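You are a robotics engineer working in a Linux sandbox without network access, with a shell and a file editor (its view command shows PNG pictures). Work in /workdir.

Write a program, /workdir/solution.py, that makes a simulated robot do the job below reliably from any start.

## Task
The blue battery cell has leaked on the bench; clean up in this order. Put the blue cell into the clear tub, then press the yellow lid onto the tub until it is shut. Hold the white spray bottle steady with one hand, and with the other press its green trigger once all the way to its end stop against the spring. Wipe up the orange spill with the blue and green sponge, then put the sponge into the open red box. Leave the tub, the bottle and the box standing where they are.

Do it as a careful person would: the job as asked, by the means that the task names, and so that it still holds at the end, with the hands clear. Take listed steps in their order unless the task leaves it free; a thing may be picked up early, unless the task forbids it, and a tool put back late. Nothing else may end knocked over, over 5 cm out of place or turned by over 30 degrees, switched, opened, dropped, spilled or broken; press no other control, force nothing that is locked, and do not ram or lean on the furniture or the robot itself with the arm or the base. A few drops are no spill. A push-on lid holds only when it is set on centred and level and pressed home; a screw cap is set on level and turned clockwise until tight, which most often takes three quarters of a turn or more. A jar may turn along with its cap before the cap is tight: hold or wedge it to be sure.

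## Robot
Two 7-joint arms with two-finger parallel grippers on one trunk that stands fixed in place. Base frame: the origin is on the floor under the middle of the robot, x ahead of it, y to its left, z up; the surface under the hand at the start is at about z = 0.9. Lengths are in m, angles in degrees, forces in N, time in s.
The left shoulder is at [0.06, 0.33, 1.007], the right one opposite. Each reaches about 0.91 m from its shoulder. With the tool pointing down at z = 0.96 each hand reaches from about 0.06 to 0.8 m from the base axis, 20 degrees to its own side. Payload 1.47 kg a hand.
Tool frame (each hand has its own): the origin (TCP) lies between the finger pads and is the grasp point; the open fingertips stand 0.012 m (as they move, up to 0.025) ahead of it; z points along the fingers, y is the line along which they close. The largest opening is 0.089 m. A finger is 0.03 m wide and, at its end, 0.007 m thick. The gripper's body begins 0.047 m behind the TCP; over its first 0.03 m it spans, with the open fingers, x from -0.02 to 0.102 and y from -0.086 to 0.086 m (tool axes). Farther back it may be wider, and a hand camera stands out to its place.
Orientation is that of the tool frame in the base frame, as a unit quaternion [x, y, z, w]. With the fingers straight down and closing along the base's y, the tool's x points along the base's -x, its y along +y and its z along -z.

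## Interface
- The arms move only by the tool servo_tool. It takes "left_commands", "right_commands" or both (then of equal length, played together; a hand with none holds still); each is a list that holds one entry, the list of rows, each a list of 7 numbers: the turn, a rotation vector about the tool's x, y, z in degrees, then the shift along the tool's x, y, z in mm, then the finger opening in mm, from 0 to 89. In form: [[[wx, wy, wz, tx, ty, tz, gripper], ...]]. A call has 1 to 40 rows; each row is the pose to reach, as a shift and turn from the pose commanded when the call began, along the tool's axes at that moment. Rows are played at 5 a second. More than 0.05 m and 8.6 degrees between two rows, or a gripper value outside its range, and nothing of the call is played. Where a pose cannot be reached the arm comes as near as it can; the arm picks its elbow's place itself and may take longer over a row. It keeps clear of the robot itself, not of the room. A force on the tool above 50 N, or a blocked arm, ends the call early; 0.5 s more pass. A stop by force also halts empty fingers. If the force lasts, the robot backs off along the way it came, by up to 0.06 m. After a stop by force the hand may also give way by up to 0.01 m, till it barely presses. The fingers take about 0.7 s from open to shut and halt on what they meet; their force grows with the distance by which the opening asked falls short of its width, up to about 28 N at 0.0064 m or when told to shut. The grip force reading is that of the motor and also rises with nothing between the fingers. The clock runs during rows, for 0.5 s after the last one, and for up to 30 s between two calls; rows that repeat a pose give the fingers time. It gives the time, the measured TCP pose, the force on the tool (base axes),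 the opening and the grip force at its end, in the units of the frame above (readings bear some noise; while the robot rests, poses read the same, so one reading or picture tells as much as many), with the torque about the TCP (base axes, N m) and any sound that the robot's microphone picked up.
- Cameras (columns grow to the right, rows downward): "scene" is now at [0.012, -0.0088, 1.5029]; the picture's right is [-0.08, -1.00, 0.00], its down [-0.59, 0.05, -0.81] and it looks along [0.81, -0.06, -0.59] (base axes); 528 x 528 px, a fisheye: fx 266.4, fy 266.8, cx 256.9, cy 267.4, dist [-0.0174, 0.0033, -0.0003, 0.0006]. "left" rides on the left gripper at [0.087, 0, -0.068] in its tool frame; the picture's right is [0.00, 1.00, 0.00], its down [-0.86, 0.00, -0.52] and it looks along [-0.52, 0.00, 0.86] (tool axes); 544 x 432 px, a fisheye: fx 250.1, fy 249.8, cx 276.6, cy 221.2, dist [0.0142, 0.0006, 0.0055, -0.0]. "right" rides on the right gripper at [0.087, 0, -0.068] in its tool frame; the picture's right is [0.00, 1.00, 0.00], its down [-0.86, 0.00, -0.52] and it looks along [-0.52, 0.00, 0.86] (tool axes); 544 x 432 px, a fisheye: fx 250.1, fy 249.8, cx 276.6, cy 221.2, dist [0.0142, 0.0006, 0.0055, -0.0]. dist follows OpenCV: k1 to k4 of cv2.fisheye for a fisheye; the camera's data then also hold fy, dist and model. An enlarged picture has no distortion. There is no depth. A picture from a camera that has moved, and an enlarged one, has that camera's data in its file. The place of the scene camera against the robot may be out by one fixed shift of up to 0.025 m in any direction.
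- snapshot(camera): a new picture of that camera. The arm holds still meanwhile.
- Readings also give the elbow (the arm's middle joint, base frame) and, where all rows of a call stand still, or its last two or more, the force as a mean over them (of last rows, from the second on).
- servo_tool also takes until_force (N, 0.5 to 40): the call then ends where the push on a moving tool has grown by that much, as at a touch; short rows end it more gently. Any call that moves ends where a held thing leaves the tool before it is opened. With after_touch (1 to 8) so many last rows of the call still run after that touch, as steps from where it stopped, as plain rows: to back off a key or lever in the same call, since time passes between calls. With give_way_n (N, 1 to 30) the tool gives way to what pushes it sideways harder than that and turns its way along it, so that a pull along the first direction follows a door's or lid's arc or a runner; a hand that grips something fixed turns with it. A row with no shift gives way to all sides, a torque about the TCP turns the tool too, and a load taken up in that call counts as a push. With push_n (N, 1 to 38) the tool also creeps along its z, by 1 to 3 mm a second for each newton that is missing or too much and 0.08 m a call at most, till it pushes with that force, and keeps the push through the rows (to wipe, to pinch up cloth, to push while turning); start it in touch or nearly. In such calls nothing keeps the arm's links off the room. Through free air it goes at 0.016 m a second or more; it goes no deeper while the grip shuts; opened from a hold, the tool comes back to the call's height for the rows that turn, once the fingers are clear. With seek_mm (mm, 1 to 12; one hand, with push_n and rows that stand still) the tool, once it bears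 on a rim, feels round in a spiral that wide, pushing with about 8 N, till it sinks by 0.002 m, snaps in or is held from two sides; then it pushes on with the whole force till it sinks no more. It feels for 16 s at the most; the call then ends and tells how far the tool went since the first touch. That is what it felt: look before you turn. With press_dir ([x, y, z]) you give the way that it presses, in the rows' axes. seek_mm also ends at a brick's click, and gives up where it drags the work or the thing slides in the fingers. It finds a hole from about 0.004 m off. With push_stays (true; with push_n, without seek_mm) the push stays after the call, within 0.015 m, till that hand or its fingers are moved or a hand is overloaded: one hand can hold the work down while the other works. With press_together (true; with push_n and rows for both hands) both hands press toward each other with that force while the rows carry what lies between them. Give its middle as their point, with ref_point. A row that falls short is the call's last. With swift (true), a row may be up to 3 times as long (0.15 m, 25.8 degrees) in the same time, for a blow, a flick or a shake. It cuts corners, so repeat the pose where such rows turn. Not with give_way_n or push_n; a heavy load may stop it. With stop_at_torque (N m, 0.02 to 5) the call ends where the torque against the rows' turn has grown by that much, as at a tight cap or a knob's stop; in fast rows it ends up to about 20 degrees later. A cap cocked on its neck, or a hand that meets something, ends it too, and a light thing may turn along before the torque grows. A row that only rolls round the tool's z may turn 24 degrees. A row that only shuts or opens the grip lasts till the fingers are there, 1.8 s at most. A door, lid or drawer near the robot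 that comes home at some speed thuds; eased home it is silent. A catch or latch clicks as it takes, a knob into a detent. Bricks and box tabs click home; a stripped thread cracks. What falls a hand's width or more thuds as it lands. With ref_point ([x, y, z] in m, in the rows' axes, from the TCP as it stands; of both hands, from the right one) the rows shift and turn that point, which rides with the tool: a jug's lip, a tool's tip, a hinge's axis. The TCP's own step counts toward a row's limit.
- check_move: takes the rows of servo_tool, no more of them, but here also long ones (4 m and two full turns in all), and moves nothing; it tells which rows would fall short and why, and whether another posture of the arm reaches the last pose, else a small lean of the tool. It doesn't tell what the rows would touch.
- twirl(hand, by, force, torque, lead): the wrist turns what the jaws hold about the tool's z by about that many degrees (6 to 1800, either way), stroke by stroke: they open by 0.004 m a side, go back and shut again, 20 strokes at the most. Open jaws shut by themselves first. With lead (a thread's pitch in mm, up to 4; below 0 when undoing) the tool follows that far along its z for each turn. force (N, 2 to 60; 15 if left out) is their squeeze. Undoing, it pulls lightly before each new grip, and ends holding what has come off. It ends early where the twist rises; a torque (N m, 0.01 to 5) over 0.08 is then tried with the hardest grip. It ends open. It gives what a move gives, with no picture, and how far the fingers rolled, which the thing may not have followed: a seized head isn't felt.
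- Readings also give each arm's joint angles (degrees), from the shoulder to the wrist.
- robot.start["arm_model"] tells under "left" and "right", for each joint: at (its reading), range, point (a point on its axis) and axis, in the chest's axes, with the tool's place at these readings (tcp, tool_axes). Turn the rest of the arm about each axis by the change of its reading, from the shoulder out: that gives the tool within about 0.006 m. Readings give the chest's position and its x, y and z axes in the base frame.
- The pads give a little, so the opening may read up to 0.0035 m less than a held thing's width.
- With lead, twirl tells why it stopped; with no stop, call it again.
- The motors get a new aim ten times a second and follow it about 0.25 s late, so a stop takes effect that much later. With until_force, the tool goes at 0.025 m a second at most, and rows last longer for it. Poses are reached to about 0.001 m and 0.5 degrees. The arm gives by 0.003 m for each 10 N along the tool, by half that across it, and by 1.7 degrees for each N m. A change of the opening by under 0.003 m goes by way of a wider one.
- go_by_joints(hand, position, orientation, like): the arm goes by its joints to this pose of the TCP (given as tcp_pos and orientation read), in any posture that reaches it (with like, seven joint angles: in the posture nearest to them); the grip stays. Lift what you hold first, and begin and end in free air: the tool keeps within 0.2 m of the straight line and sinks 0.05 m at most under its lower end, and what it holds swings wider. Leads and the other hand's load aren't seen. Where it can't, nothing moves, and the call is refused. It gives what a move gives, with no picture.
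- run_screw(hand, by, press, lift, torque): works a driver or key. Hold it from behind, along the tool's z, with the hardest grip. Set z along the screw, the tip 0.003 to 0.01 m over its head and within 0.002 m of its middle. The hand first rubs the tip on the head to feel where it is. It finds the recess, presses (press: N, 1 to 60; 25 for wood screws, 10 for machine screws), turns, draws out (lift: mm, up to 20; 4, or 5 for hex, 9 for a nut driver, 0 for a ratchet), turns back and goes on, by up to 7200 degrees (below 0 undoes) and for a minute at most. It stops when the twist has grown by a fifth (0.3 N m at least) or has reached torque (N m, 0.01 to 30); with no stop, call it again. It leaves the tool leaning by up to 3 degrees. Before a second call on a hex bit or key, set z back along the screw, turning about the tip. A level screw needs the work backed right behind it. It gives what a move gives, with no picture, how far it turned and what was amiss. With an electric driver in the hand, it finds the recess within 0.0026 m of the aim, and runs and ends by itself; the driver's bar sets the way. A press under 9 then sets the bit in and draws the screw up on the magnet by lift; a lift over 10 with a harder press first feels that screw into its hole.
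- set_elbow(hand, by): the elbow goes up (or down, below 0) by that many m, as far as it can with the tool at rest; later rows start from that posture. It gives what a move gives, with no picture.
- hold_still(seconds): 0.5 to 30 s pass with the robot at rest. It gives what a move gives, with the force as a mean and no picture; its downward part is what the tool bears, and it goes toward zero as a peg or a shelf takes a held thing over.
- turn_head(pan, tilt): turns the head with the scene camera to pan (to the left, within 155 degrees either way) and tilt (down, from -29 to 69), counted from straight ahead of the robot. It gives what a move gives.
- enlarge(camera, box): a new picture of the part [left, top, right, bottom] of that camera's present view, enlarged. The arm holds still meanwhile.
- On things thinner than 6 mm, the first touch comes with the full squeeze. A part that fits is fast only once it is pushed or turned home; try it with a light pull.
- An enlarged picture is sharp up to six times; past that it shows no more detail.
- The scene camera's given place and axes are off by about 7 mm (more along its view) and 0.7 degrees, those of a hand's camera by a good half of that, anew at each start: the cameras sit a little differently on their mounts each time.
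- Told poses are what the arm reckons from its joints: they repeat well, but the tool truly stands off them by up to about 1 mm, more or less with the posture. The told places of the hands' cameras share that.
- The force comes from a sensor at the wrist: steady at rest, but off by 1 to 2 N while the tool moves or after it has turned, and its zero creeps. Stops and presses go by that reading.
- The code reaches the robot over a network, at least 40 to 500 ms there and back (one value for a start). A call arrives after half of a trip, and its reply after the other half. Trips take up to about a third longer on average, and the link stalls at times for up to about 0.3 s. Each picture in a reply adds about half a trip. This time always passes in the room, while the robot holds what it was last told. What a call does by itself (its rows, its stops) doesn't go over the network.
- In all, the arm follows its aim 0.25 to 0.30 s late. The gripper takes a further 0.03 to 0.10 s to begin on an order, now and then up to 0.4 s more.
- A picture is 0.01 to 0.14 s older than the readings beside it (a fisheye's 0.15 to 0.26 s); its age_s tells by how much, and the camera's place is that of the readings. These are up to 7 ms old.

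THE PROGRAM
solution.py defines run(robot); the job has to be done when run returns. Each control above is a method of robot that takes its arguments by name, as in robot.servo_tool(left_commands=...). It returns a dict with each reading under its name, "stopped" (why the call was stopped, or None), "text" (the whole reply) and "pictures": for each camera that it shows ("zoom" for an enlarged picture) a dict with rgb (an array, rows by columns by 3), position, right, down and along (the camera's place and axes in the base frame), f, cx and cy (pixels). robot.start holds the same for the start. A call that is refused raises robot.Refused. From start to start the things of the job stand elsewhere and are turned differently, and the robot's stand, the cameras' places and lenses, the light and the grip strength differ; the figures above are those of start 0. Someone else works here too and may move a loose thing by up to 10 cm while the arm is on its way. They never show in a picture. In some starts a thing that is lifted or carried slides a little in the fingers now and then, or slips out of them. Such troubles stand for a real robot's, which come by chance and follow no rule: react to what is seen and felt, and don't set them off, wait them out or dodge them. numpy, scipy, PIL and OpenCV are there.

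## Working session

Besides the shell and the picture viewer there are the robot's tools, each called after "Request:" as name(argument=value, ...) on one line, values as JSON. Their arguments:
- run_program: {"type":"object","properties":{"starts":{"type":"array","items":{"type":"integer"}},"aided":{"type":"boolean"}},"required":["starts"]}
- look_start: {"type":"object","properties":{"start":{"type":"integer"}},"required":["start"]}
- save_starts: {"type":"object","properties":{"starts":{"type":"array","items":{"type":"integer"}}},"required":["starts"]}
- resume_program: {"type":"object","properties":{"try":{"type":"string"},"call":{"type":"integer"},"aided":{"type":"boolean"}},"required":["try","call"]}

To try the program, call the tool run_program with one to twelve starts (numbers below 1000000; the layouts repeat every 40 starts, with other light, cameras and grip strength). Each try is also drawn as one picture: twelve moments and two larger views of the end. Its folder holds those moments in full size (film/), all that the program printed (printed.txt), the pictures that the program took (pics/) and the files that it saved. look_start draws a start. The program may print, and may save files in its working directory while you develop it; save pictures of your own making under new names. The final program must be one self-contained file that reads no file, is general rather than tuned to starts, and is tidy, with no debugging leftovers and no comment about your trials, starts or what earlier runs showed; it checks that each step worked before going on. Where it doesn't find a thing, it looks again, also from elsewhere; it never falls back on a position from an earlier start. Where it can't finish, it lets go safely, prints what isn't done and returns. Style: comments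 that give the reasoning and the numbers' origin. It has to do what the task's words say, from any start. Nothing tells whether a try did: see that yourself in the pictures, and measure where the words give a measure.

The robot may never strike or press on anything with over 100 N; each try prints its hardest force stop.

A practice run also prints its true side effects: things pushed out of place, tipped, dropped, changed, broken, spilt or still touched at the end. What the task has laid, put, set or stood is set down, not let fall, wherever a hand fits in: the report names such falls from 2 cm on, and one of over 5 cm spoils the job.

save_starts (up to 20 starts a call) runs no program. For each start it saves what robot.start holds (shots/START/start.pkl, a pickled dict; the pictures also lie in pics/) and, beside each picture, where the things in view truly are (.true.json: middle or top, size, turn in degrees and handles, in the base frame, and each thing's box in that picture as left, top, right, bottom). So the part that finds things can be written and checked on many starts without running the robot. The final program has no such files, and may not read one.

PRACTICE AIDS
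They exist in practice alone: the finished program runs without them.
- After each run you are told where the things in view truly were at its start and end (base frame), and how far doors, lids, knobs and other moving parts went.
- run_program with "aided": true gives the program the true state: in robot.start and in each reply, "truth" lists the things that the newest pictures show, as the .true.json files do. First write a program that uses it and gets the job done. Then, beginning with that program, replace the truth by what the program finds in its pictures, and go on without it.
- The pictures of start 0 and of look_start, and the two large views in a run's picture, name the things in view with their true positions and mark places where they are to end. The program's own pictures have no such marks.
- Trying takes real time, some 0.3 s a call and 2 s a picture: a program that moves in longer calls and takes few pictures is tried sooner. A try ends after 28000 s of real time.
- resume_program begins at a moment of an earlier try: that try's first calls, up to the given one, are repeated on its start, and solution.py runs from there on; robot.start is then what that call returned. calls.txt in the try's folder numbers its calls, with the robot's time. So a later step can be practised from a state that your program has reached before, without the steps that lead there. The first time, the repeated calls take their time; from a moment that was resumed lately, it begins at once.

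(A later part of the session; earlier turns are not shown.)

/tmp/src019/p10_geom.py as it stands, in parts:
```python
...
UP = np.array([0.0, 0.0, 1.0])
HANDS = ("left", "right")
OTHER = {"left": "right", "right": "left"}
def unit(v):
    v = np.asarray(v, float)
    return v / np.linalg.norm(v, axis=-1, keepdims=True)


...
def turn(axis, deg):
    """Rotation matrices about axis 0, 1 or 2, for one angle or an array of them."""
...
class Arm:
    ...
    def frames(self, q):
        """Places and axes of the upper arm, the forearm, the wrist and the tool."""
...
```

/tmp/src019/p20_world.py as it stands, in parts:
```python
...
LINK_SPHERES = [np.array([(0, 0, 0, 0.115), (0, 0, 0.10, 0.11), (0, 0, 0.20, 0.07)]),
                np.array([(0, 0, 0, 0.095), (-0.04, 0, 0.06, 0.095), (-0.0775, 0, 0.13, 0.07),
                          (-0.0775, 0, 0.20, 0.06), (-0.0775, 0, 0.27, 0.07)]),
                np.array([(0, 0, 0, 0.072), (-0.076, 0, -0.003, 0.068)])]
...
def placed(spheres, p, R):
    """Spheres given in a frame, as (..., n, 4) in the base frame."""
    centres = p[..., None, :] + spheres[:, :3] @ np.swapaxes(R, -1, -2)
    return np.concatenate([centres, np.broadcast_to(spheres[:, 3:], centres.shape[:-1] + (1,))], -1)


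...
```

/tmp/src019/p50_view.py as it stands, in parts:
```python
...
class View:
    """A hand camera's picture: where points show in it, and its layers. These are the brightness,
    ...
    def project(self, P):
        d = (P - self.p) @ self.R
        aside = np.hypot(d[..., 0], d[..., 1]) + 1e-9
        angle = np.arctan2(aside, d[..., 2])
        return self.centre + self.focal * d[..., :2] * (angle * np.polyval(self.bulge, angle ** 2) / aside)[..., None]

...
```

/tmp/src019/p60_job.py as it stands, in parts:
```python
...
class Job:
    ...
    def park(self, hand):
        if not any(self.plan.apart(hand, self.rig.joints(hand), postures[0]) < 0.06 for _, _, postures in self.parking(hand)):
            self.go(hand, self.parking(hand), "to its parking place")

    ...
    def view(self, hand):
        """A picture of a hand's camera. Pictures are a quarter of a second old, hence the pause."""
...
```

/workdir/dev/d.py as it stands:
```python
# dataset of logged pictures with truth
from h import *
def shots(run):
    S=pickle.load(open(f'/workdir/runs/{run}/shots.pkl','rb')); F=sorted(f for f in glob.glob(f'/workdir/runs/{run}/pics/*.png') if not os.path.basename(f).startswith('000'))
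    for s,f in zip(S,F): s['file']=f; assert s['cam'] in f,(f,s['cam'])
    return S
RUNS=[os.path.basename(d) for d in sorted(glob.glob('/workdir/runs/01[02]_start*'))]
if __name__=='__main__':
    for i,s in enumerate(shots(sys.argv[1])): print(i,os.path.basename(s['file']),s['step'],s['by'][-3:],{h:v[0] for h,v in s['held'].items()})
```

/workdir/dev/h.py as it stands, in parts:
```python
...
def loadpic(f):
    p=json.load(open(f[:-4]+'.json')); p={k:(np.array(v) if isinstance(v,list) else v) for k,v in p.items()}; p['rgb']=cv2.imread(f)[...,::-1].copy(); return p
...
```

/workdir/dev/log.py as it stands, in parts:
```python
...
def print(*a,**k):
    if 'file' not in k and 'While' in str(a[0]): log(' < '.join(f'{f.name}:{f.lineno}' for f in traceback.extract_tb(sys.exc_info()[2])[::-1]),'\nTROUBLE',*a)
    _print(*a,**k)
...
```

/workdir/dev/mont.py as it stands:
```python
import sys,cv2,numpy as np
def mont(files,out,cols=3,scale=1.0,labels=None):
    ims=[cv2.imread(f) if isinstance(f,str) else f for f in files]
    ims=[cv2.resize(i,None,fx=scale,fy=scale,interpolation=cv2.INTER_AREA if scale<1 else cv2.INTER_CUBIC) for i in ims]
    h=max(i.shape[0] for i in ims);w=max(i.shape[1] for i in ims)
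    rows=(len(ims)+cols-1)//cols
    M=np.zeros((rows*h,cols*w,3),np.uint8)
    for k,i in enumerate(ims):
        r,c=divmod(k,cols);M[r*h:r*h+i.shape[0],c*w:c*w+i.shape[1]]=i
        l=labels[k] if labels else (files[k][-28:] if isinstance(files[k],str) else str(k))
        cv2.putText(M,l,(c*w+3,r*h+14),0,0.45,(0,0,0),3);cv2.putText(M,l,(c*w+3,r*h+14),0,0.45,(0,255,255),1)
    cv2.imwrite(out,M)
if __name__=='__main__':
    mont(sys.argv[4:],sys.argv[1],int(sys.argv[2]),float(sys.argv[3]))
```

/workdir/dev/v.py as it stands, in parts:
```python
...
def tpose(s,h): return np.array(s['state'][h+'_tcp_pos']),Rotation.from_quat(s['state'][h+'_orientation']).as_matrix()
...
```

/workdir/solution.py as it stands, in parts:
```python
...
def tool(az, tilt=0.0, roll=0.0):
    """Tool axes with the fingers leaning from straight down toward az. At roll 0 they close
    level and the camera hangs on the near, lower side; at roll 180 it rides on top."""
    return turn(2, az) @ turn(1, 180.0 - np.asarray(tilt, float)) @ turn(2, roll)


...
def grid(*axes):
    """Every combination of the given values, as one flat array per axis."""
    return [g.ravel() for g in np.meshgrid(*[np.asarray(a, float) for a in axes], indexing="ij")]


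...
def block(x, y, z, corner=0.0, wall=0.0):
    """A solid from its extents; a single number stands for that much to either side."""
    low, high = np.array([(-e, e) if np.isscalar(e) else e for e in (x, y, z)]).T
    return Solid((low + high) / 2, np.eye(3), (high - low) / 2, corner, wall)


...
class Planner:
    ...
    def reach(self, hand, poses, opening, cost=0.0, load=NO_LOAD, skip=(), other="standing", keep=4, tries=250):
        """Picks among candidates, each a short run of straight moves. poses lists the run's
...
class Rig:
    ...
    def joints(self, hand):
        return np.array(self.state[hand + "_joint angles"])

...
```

View /tmp/m.png

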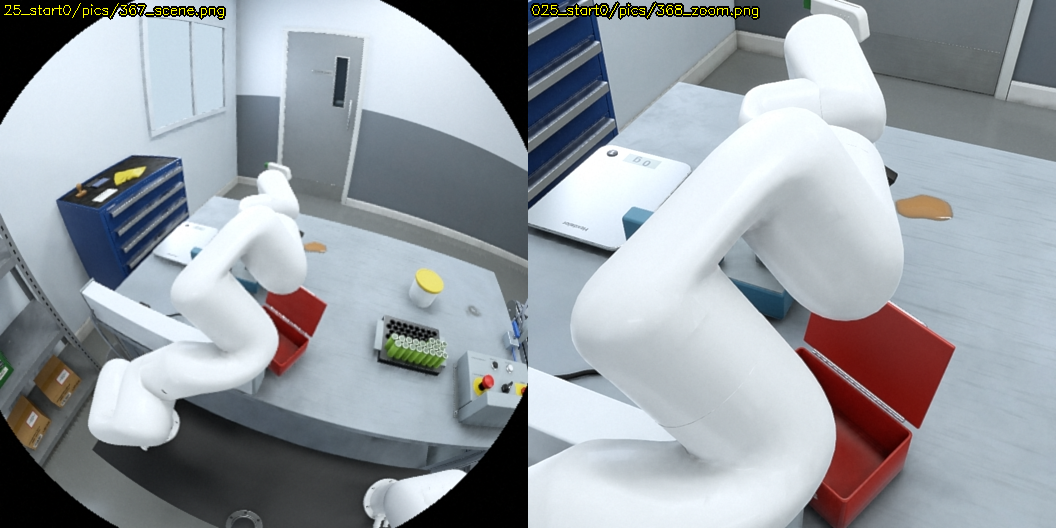

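```bash
cd /workdir/dev; export OMP_NUM_THREADS=1; cat > t25.py <<'E'
from v import *
def draw(pic,sets,scale=1):
    im=cv2.resize(pic['rgb'][...,::-1].copy(),None,fx=scale,fy=scale,interpolation=cv2.INTER_CUBIC)
    if 'dist' not in pic or not np.any(pic['dist']): pic=dict(pic,fy=pic['f']); pin=True
    else: pin=False
    Rm=np.column_stack([pic['right'],pic['down'],pic['along']])
    def proj(P):
        if pin: d=(P-pic['position'])@Rm; return np.array([pic['cx'],pic['cy']])+pic['f']*d[:,:2]/d[:,2:]
        return View(pic,(np.zeros(3),np.eye(3)),np.zeros(3)).project(P)
    for S,col in sets:
        for s in S:
            d=s[:3]-pic['position']; L=np.linalg.norm(d); a=unit(np.cross(d,UP)); b=unit(np.cross(d,a)); t=np.linspace(0,6.28,40)[:,None]
            if d@Rm[:,2]<0.1: continue
            P=s[:3]-d*(s[3]/L)**2+s[3]*np.sqrt(1-(s[3]/L)**2)*(np.cos(t)*a+np.sin(t)*b)
            cv2.polylines(im,[(proj(P)*scale).round().astype(np.int32)],True,col,1)
    return im
def sets(h,q):
    fr=ARMS[h].frames(q); R5=fr[1][1]@turn(2,q[4]*ARMS[h].sign[4])
    return [(placed(LINK_SPHERES[1][2:],*fr[1]),(0,0,255)),(placed(LINK_SPHERES[2],*fr[2]),(0,160,0)),(placed(np.array([(0,0.055,0,0.058),(0,0.04,-0.065,0.058)]),fr[2][0],R5),(255,0,0))]
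if __name__=='__main__':
    q=np.array([66.2, 54.3, -80.8, 92.4, 64.3, 61.6, -28.7])
    ims=[draw(loadpic('../runs/025_start0/pics/368_zoom.png'),sets('left',q)),draw(loadpic('../runs/025_start0/pics/369_right.png'),sets('left',q))]
    # hand-camera pictures that show the other wrist large
    best=[]
    for r in ('019_start31','019_start12','019_start29','019_start16','019_start0'):
        for s in shots(r):
            o=OTHER[s['cam']]; q=np.array(s['state'][o+'_joint angles']); fr=ARMS[o].frames(q); p,R=tpose(s,s['cam']); c=p+R@CAMERA; d=fr[2][0]-c; al=R@np.array([-.52,0,.86])
            if unit(d)@al>0.62: best.append((np.linalg.norm(d)+0.5*abs(unit(d)@fr[2][1][:,1]),s['file'],o,q))
    best.sort(key=lambda b:b[0])
    for b in best[:4:2]: ims.append(draw(loadpic(b[1]),sets(b[2],b[3])))
    mont(ims,'/tmp/m.png',2,1.0)
E
python t25.py
```

```text
(no output)
```

View /tmp/m.png

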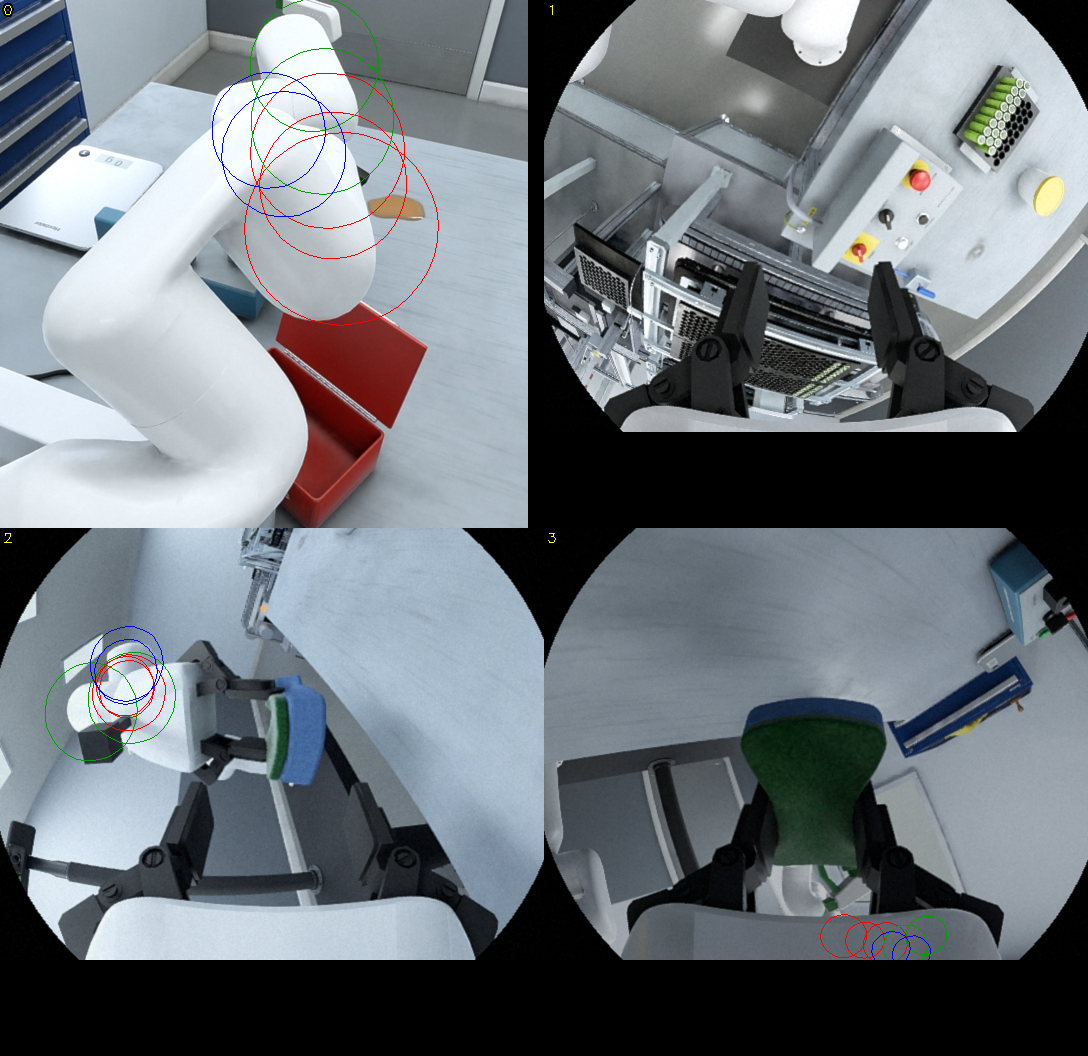

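```bash
cd /workdir/dev; export OMP_NUM_THREADS=1; cat > t26.py <<'E'
from t25 import *
def sets(h,q):
    fr=ARMS[h].frames(q)
    return [(placed(LINK_SPHERES[0][2:],*fr[0]),(0,160,0)),(placed(LINK_SPHERES[1][:3],*fr[1]),(0,0,255)),(placed(np.array([(0,0.055,0,0.066)]),*fr[2]),(255,0,0))]
q=np.array([66.2, 54.3, -80.8, 92.4, 64.3, 61.6, -28.7])
ims=[draw(loadpic('../runs/025_start0/pics/368_zoom.png'),sets('left',q))]
best=[]
for r in ('019_start31','019_start12','019_start29','019_start16','019_start0','019_start21','018_start21','018_start6','018_start7'):
    for s in shots(r):
      for o in HANDS:
        q=np.array(s['state'][o+'_joint angles']); fr=ARMS[o].frames(q); p,R=tpose(s,s['cam']); c=p+R@CAMERA; d=fr[1][0]-c; dl=R.T@unit(d)
        if dl@[-.52,0,.86]>0.55 and dl[0]>-0.6: best.append((np.linalg.norm(d)+0.5*abs(unit(d)@fr[1][1][:,1]),s['file'],o,q))
best.sort(key=lambda b:b[0]); print([round(b[0],2) for b in best[:9]])
for b in best[:6:2]: ims.append(draw(loadpic(b[1]),sets(b[2],b[3])))
mont(ims,'/tmp/m.png',2,1.0)
E
python t26.py
```

```text
[np.float64(0.42), np.float64(0.75), np.float64(0.79), np.float64(1.3), np.float64(1.32)]
```

View /tmp/m.png

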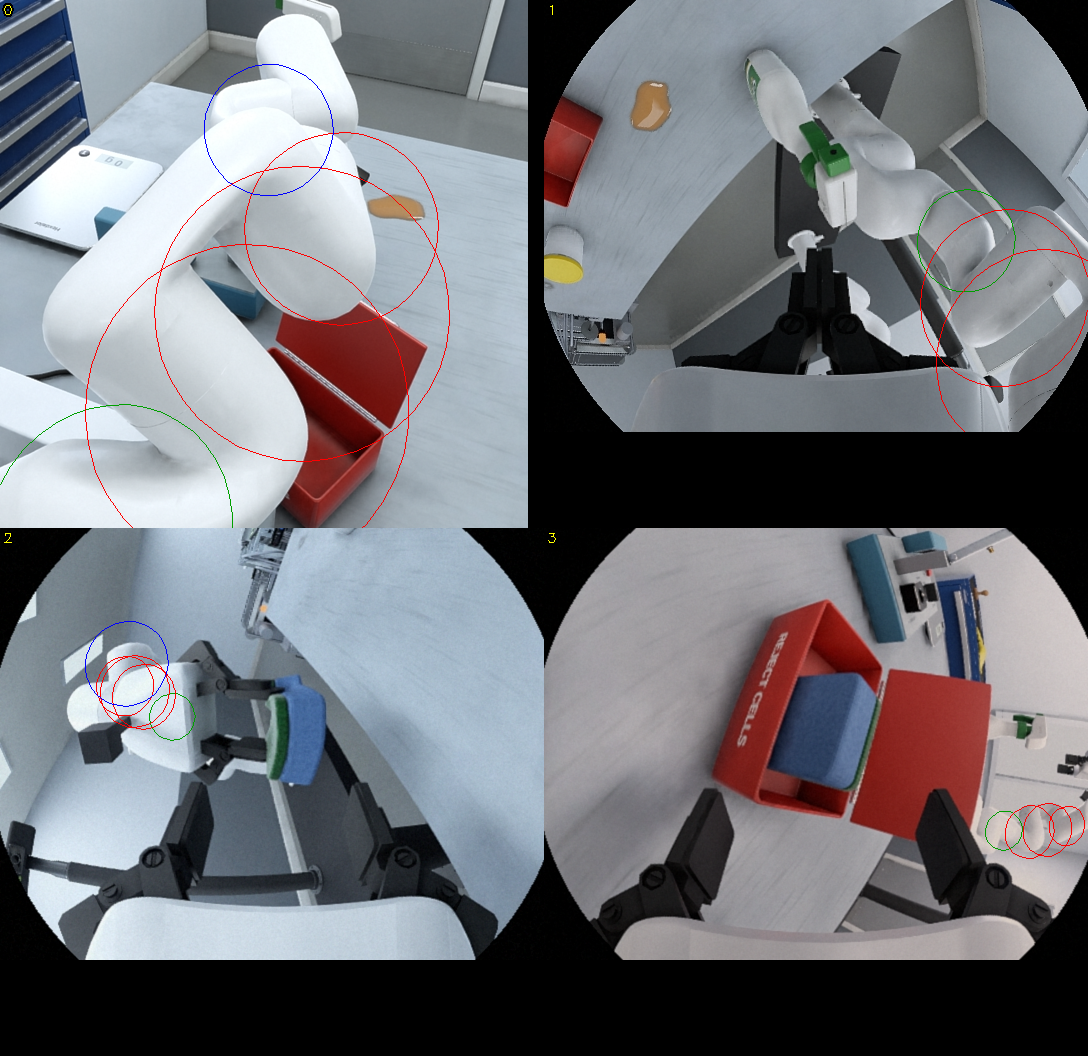

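```bash
cd /workdir; cat dev/ub.sh; cat > dev/e22.py <<'E'
def run(robot):
    job=Job(robot); job.plan.obstacles['bench']=[block((0.2,2),2,(0,BENCH+0.29))]
    arm=job.rig.arms['left']; out=[]
    job.park('right')
    for goal in ([20,10,0,110,0,60,-140],[-15,25,-45,100,60,80,-140]):
        goal=np.array(goal,float)
        try: job.go('left',[(0,0,[goal])],'x')
        except Trouble as e: print(e); continue
        fr=arm.frames(job.rig.joints('left')); mid=(fr[1][0]+fr[2][0])/2; seen=[]
        for k in range(4):
            az,lean,roll=grid(np.arange(0,360,15),(10,30,50,70,90,110),np.arange(0,360,30))
            sight=tool(az,lean,roll); R=sight@turn(1,20); cam=mid-0.48*sight[:,:,2]
            cost=sum([6*np.maximum(0,sight[:,:,2]@s-0.5) for s in seen],np.zeros(len(R)))+3*np.abs(sight[:,:,2]@fr[1][1][:,2])
            try: i=job.go('right',job.plan.reach('right',[(cam-R@CAMERA,R)],OPEN,cost),'y')
            except Trouble as e: print(e); break
            seen.append(sight[i,:,2]); job.view('right')
        job.park('right')
E
sh dev/ub.sh dev/e22.py; tail -25 solution.py | head -5
```

```text
cd /workdir; cat src/p*.py dev/fix.py dev/log.py $1 > solution.py; python3 -c "import ast;ast.parse(open('/workdir/solution.py').read())"
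def spot(job,name,view):
    ok=_spot(job,name,view)
    if name!='tub': log('   spot',name,view.index,ok,f'q {match(job.things[name],job.unmixed(name,[view])):.2f}')
    return ok
Job.spot=spot
```

Request:
run_program(starts=[1], aided=true)

```text
start 1: the program ran to its end; ended at 172 s after 46 calls; force stops 0; side effects: pad was laid on the spill, not wiped over it; picture: runs/026_start1/film.png
truly, at the start (base frame, m): battery cell middle [0.43, 0.075, 0.932], turned 102.0 degrees; sample tub middle [0.614, 0.265, 0.941], turned -109.0 degrees; spray bottle middle [0.485, -0.258, 1.035], turned -28.0 degrees; spray bottle trigger middle [0.452, -0.241, 1.125], turned to -0.0 degrees (shut 0.0, open 20.0); cleaning sponge middle [0.555, -0.15, 0.916]; reject box middle [0.793, 0.108, 0.93], turned 81.0 degrees; tub lid middle [0.42, 0.3, 0.905], turned -90.0 degrees
truly, at the end (base frame, m): battery cell middle [0.43, 0.075, 0.932], turned 102.0 degrees; sample tub middle [0.615, 0.267, 0.941], turned -112.0 degrees; spray bottle middle [0.485, -0.258, 1.035], turned -28.0 degrees; spray bottle trigger middle [0.452, -0.241, 1.125], turned to -0.0 degrees (shut 0.0, open 20.0); cleaning sponge middle [0.555, -0.15, 0.916]; reject box middle [0.793, 0.108, 0.93], turned 81.0 degrees; upper bench drawer middle [0.445, 0.6, 0.745], slid to 0.0 (shut 0.0, open 0.29); air valve middle [0.702, 0.8, 0.954], turned to 0.0 degrees (shut 90.0, open 0.0); lower bench drawer middle [0.445, 0.6, 0.633], slid to 0.0 (shut 0.0, open 0.29); lift up button middle [0.877, 0.705, 0.965], slid to -0.0 (shut 0.0, open 0.004); tub lid middle [0.42, 0.3, 0.905], turned -90.0 degrees; battery cell middle [0.853, 0.436, 0.94], turned 108.0 degrees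; battery cell middle [0.853, 0.416, 0.94], turned -72.0 degrees; battery cell middle [0.853, 0.395, 0.94], turned -32.0 degrees; station selector middle [0.95, 0.67, 0.971], turned to 45.0 degrees (shut -45.0, open 45.0)
truly, parts that move: spray bottle trigger turns from 0 (shut) to 20 (open) degrees: -0 at the start, -0 to -0 on the way, -0 at the end; reject box lid turns from 0 (shut) to 105 (open) degrees: 105 at the start, 105 to 105 on the way, 105 at the end; contact arm turns from 0 (shut) to 108 (open) degrees: 108 at the start, 108 to 108 on the way, 108 at the end; air valve turns from 90 (shut) to 0 (open) degrees: 0 at the start, 0 to 0 on the way, 0 at the end; upper bench drawer slides from 0 (shut) to 290 (open) mm: 0 at the start, 0 to 0 on the way, 0 at the end; lower bench drawer slides from 0 (shut) to 290 (open) mm: 0 at the start, 0 to 0 on the way, 0 at the end; lift up button slides from 0 (shut) to 4 (open) mm: -0 at the start, -0 to -0 on the way, -0 at the end; lift down button slides from 0 (shut) to 4 (open) mm: -0 at the start, -0 to -0 on the way, -0 at the end
the right hand finds no way y
the right hand finds no way y
```

```bash
cd /workdir/dev; export OMP_NUM_THREADS=1; cat > t27.py <<'E'
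from t25 import *
NEW=[np.array([(0,0,0.20,0.07)]),
     np.array([(0,0,0,0.075),(0,0.07,0,0.07),(-0.04,0.075,0.065,0.055),(-0.0775,0.05,0.125,0.065),(-0.0775,0,0.13,0.07),(-0.0775,0,0.20,0.06),(-0.0775,0,0.27,0.07)]),
     np.array([(0,0,0,0.06),(0,0.055,0,0.066),(-0.076,0,-0.003,0.068)])]
if len(sys.argv)>1: exec(open(sys.argv[1]).read())
ims=[]
for s in shots('026_start1'):
    fr=ARMS['left'].frames(s['state']['left_joint angles'])
    ims.append(draw(loadpic(s['file']),[(placed(a,*f),c) for a,f,c in zip(NEW,fr,((0,160,0),(0,0,255),(255,0,0)))],1.5)[:520,60:760])
q=np.array([66.2, 54.3, -80.8, 92.4, 64.3, 61.6, -28.7]); fr=ARMS['left'].frames(q)
print(len(ims)); mont(ims[:6],'/tmp/m.png',2,0.8)
E
python t27.py
```

```text
3
```

View /tmp/m.png

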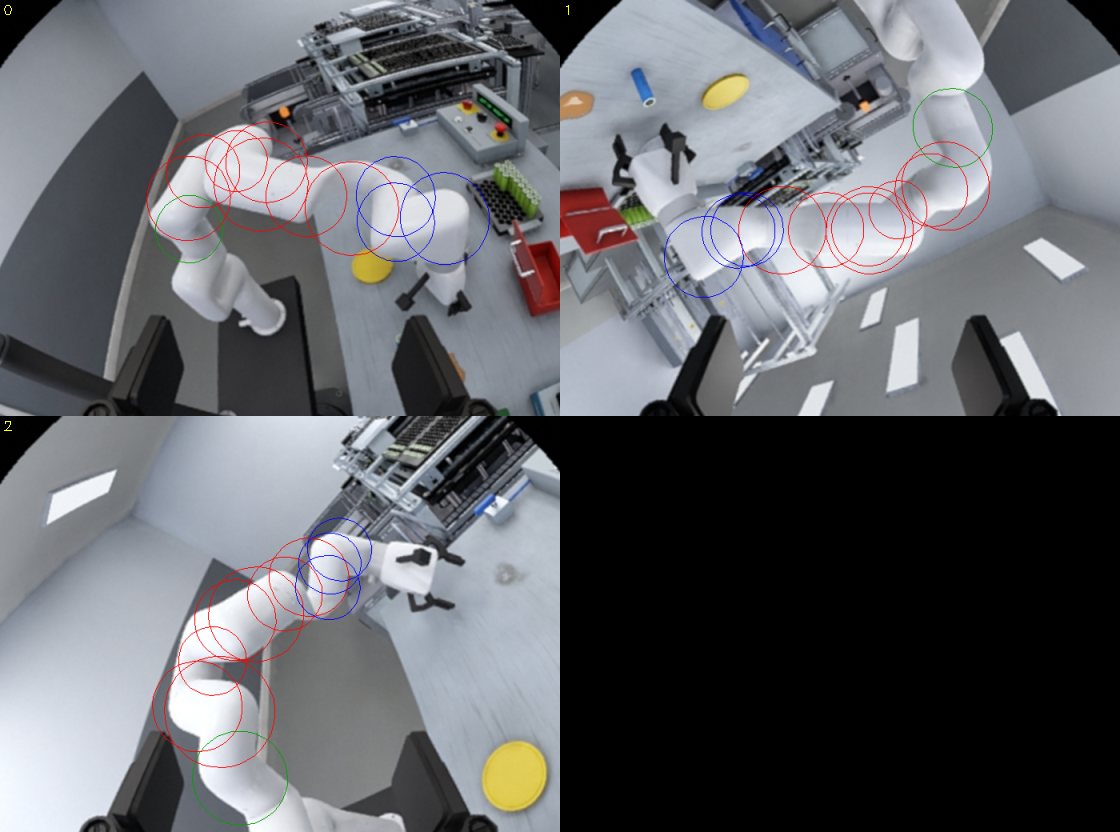

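```bash
cd /workdir/dev; export OMP_NUM_THREADS=1; cat >> t27.py <<'E'
S=lambda fr:[(placed(a,*f),c) for a,f,c in zip(NEW,fr,((0,160,0),(0,0,255),(255,0,0)))]
s=shots('026_start1')[0]
mont([draw(loadpic('../runs/025_start0/pics/368_zoom.png'),S(fr)),draw(loadpic(s['file']),S(ARMS['left'].frames(s['state']['left_joint angles'])),2.6)[200:728,380:1100]],'/tmp/m.png',2,0.9)
E
python t27.py
```

```text
3
```

View /tmp/m.png

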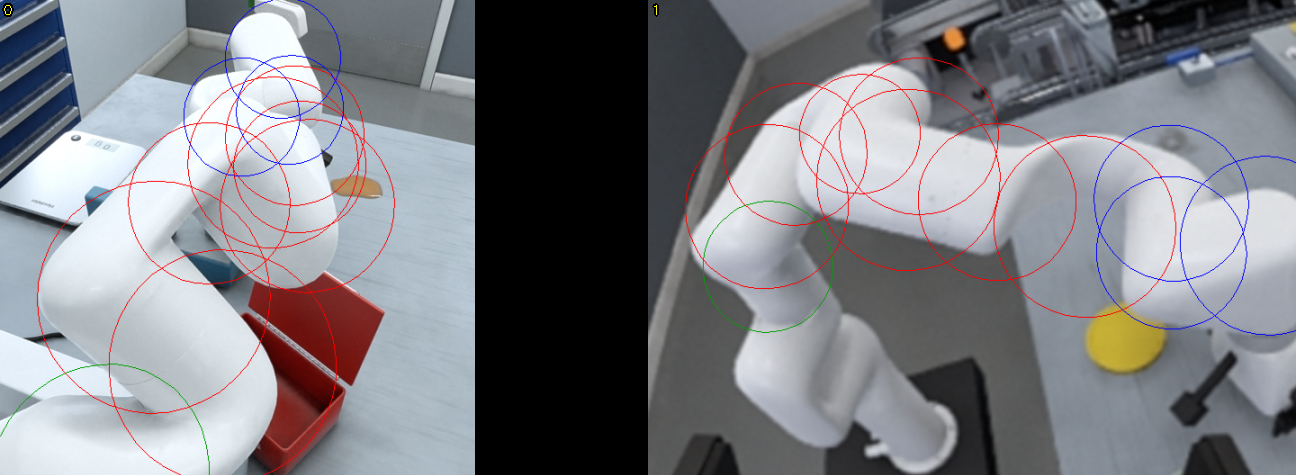

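```bash
cd /workdir; f(){ grep -v 'snapshot\|^[0-9]* go_by' runs/019_start$1/log.txt | cut -c1-${4:-165} | grep -m1 -B$3 "TROUBLE.*$2"; echo; }; f 31 'fingertips' 12; f 12 'spray' 7 230; grep 'find bottle\|TROUBLE' runs/019_start16/log.txt | head -6; grep 'TROUBLE' runs/019_start29/log.txt
```

```text
185 servo r 388.0 [0.7302, -0.0747, 1.101] F [0.1, -0.3, 0.7] w 0.0496 0.1  
186 servo r 389.3 [0.763, -0.0651, 1.0382] F [0.3, 0.0, 0.1] w 0.0496 0.1  
   note sponge [ 0.829  -0.0354  0.916 ] 91 up [0. 0. 1.] err [ 1. -0.  0.] -0
   spot sponge 27 True q 0.95
189 servo r 392.9 [0.7628, -0.0651, 1.0385] F [0.1, 0.2, 0.4] w 0.0 22.7  
190 servo r 395.4 [0.829, -0.0361, 1.0152] F [0.5, 0.2, 0.4] w 0.0 22.8  
   note sponge [ 0.8288 -0.035   0.916 ] 91 up [0. 0. 1.] err [ 1. -0.  0.] -0
   spot sponge 28 True q 0.97
193 servo r 397.7 [0.829, -0.0363, 1.0146] F [0.4, 0.3, 0.1] w 0.0 22.9  
194 servo r 400.0 [0.8289, -0.0358, 0.9798] F [0.1, 0.0, 0.0] w 0.0 23.4  
195 servo r 402.5 [0.8295, -0.0361, 0.9592] F [-0.3, 0.1, 0.6] w 0.0 21.7  
drag:1662 < drag_toward:1701 < fetch_sponge:1716 < wipe:2132 < persist:2313 
TROUBLE While trying to wipe up the spill: the fingertips did not meet the sponge

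159 servo r 284.8 [0.3471, -0.0241, 1.2607] F [-6.6, 3.1, 5.7] w 0.05 0.0  
160 servo r 289.5 [0.421, -0.154, 1.2299] F [-1.0, 3.3, 2.3] w 0.05 0.0  
   note bottle [ 0.4087 -0.1244  0.9   ] 128 up [0. 0. 1.] err [13.  5. -0.] 18
   spot bottle 27 True q 0.12
163 servo r 291.9 [0.4295, -0.1502, 1.23] F [-0.8, 3.1, 2.7] w 0.05 0.1  
164 servo r 294.7 [0.4227, -0.1412, 1.1871] F [0.0, -0.1, 0.2] w 0.05 0.1  stopped in row 3 (right hand): the force on the tool changed by as much as was asked; the commanded pose now lies on the
move:541 < hold_bottle:1984 < spray:2062 < persist:2313 
TROUBLE While trying to spray once: stopped in row 3 (right hand): the force on the tool changed by as much as was asked; the commanded pose now lies on the row's line, as far along as the tool got

   find bottle [0, 6, 3, 9] 1.0 False q 0.00
TROUBLE While trying to look over the bench: not found: bottle
   find bottle [12, 18, 15, 21] 1.0 False q 0.33
TROUBLE While trying to look over the bench: not found: bottle
   find bottle [24, 30, 27, 33] 1.0 True q 0.55
TROUBLE While trying to put the sponge into the box: the sponge is not in the box
TROUBLE While trying to put the sponge into the box: there is no way to drag the sponge
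```

```bash
cd /workdir && wc -l src/*.py
```

```text
    20 src/p00_head.py
   146 src/p10_geom.py
   301 src/p20_world.py
    91 src/p30_rig.py
    71 src/p40_things.py
    33 src/p45_bench.py
   119 src/p50_view.py
   130 src/p52_find.py
    42 src/p54_tub.py
    99 src/p56_room.py
   266 src/p60_job.py
    86 src/p62_survey.py
   243 src/p70_carry.py
    84 src/p71_drag.py
   186 src/p72_lid.py
   170 src/p74_spray.py
    80 src/p76_wipe.py
   114 src/p78_box.py
    68 src/p90_main.py
  2349 total
```

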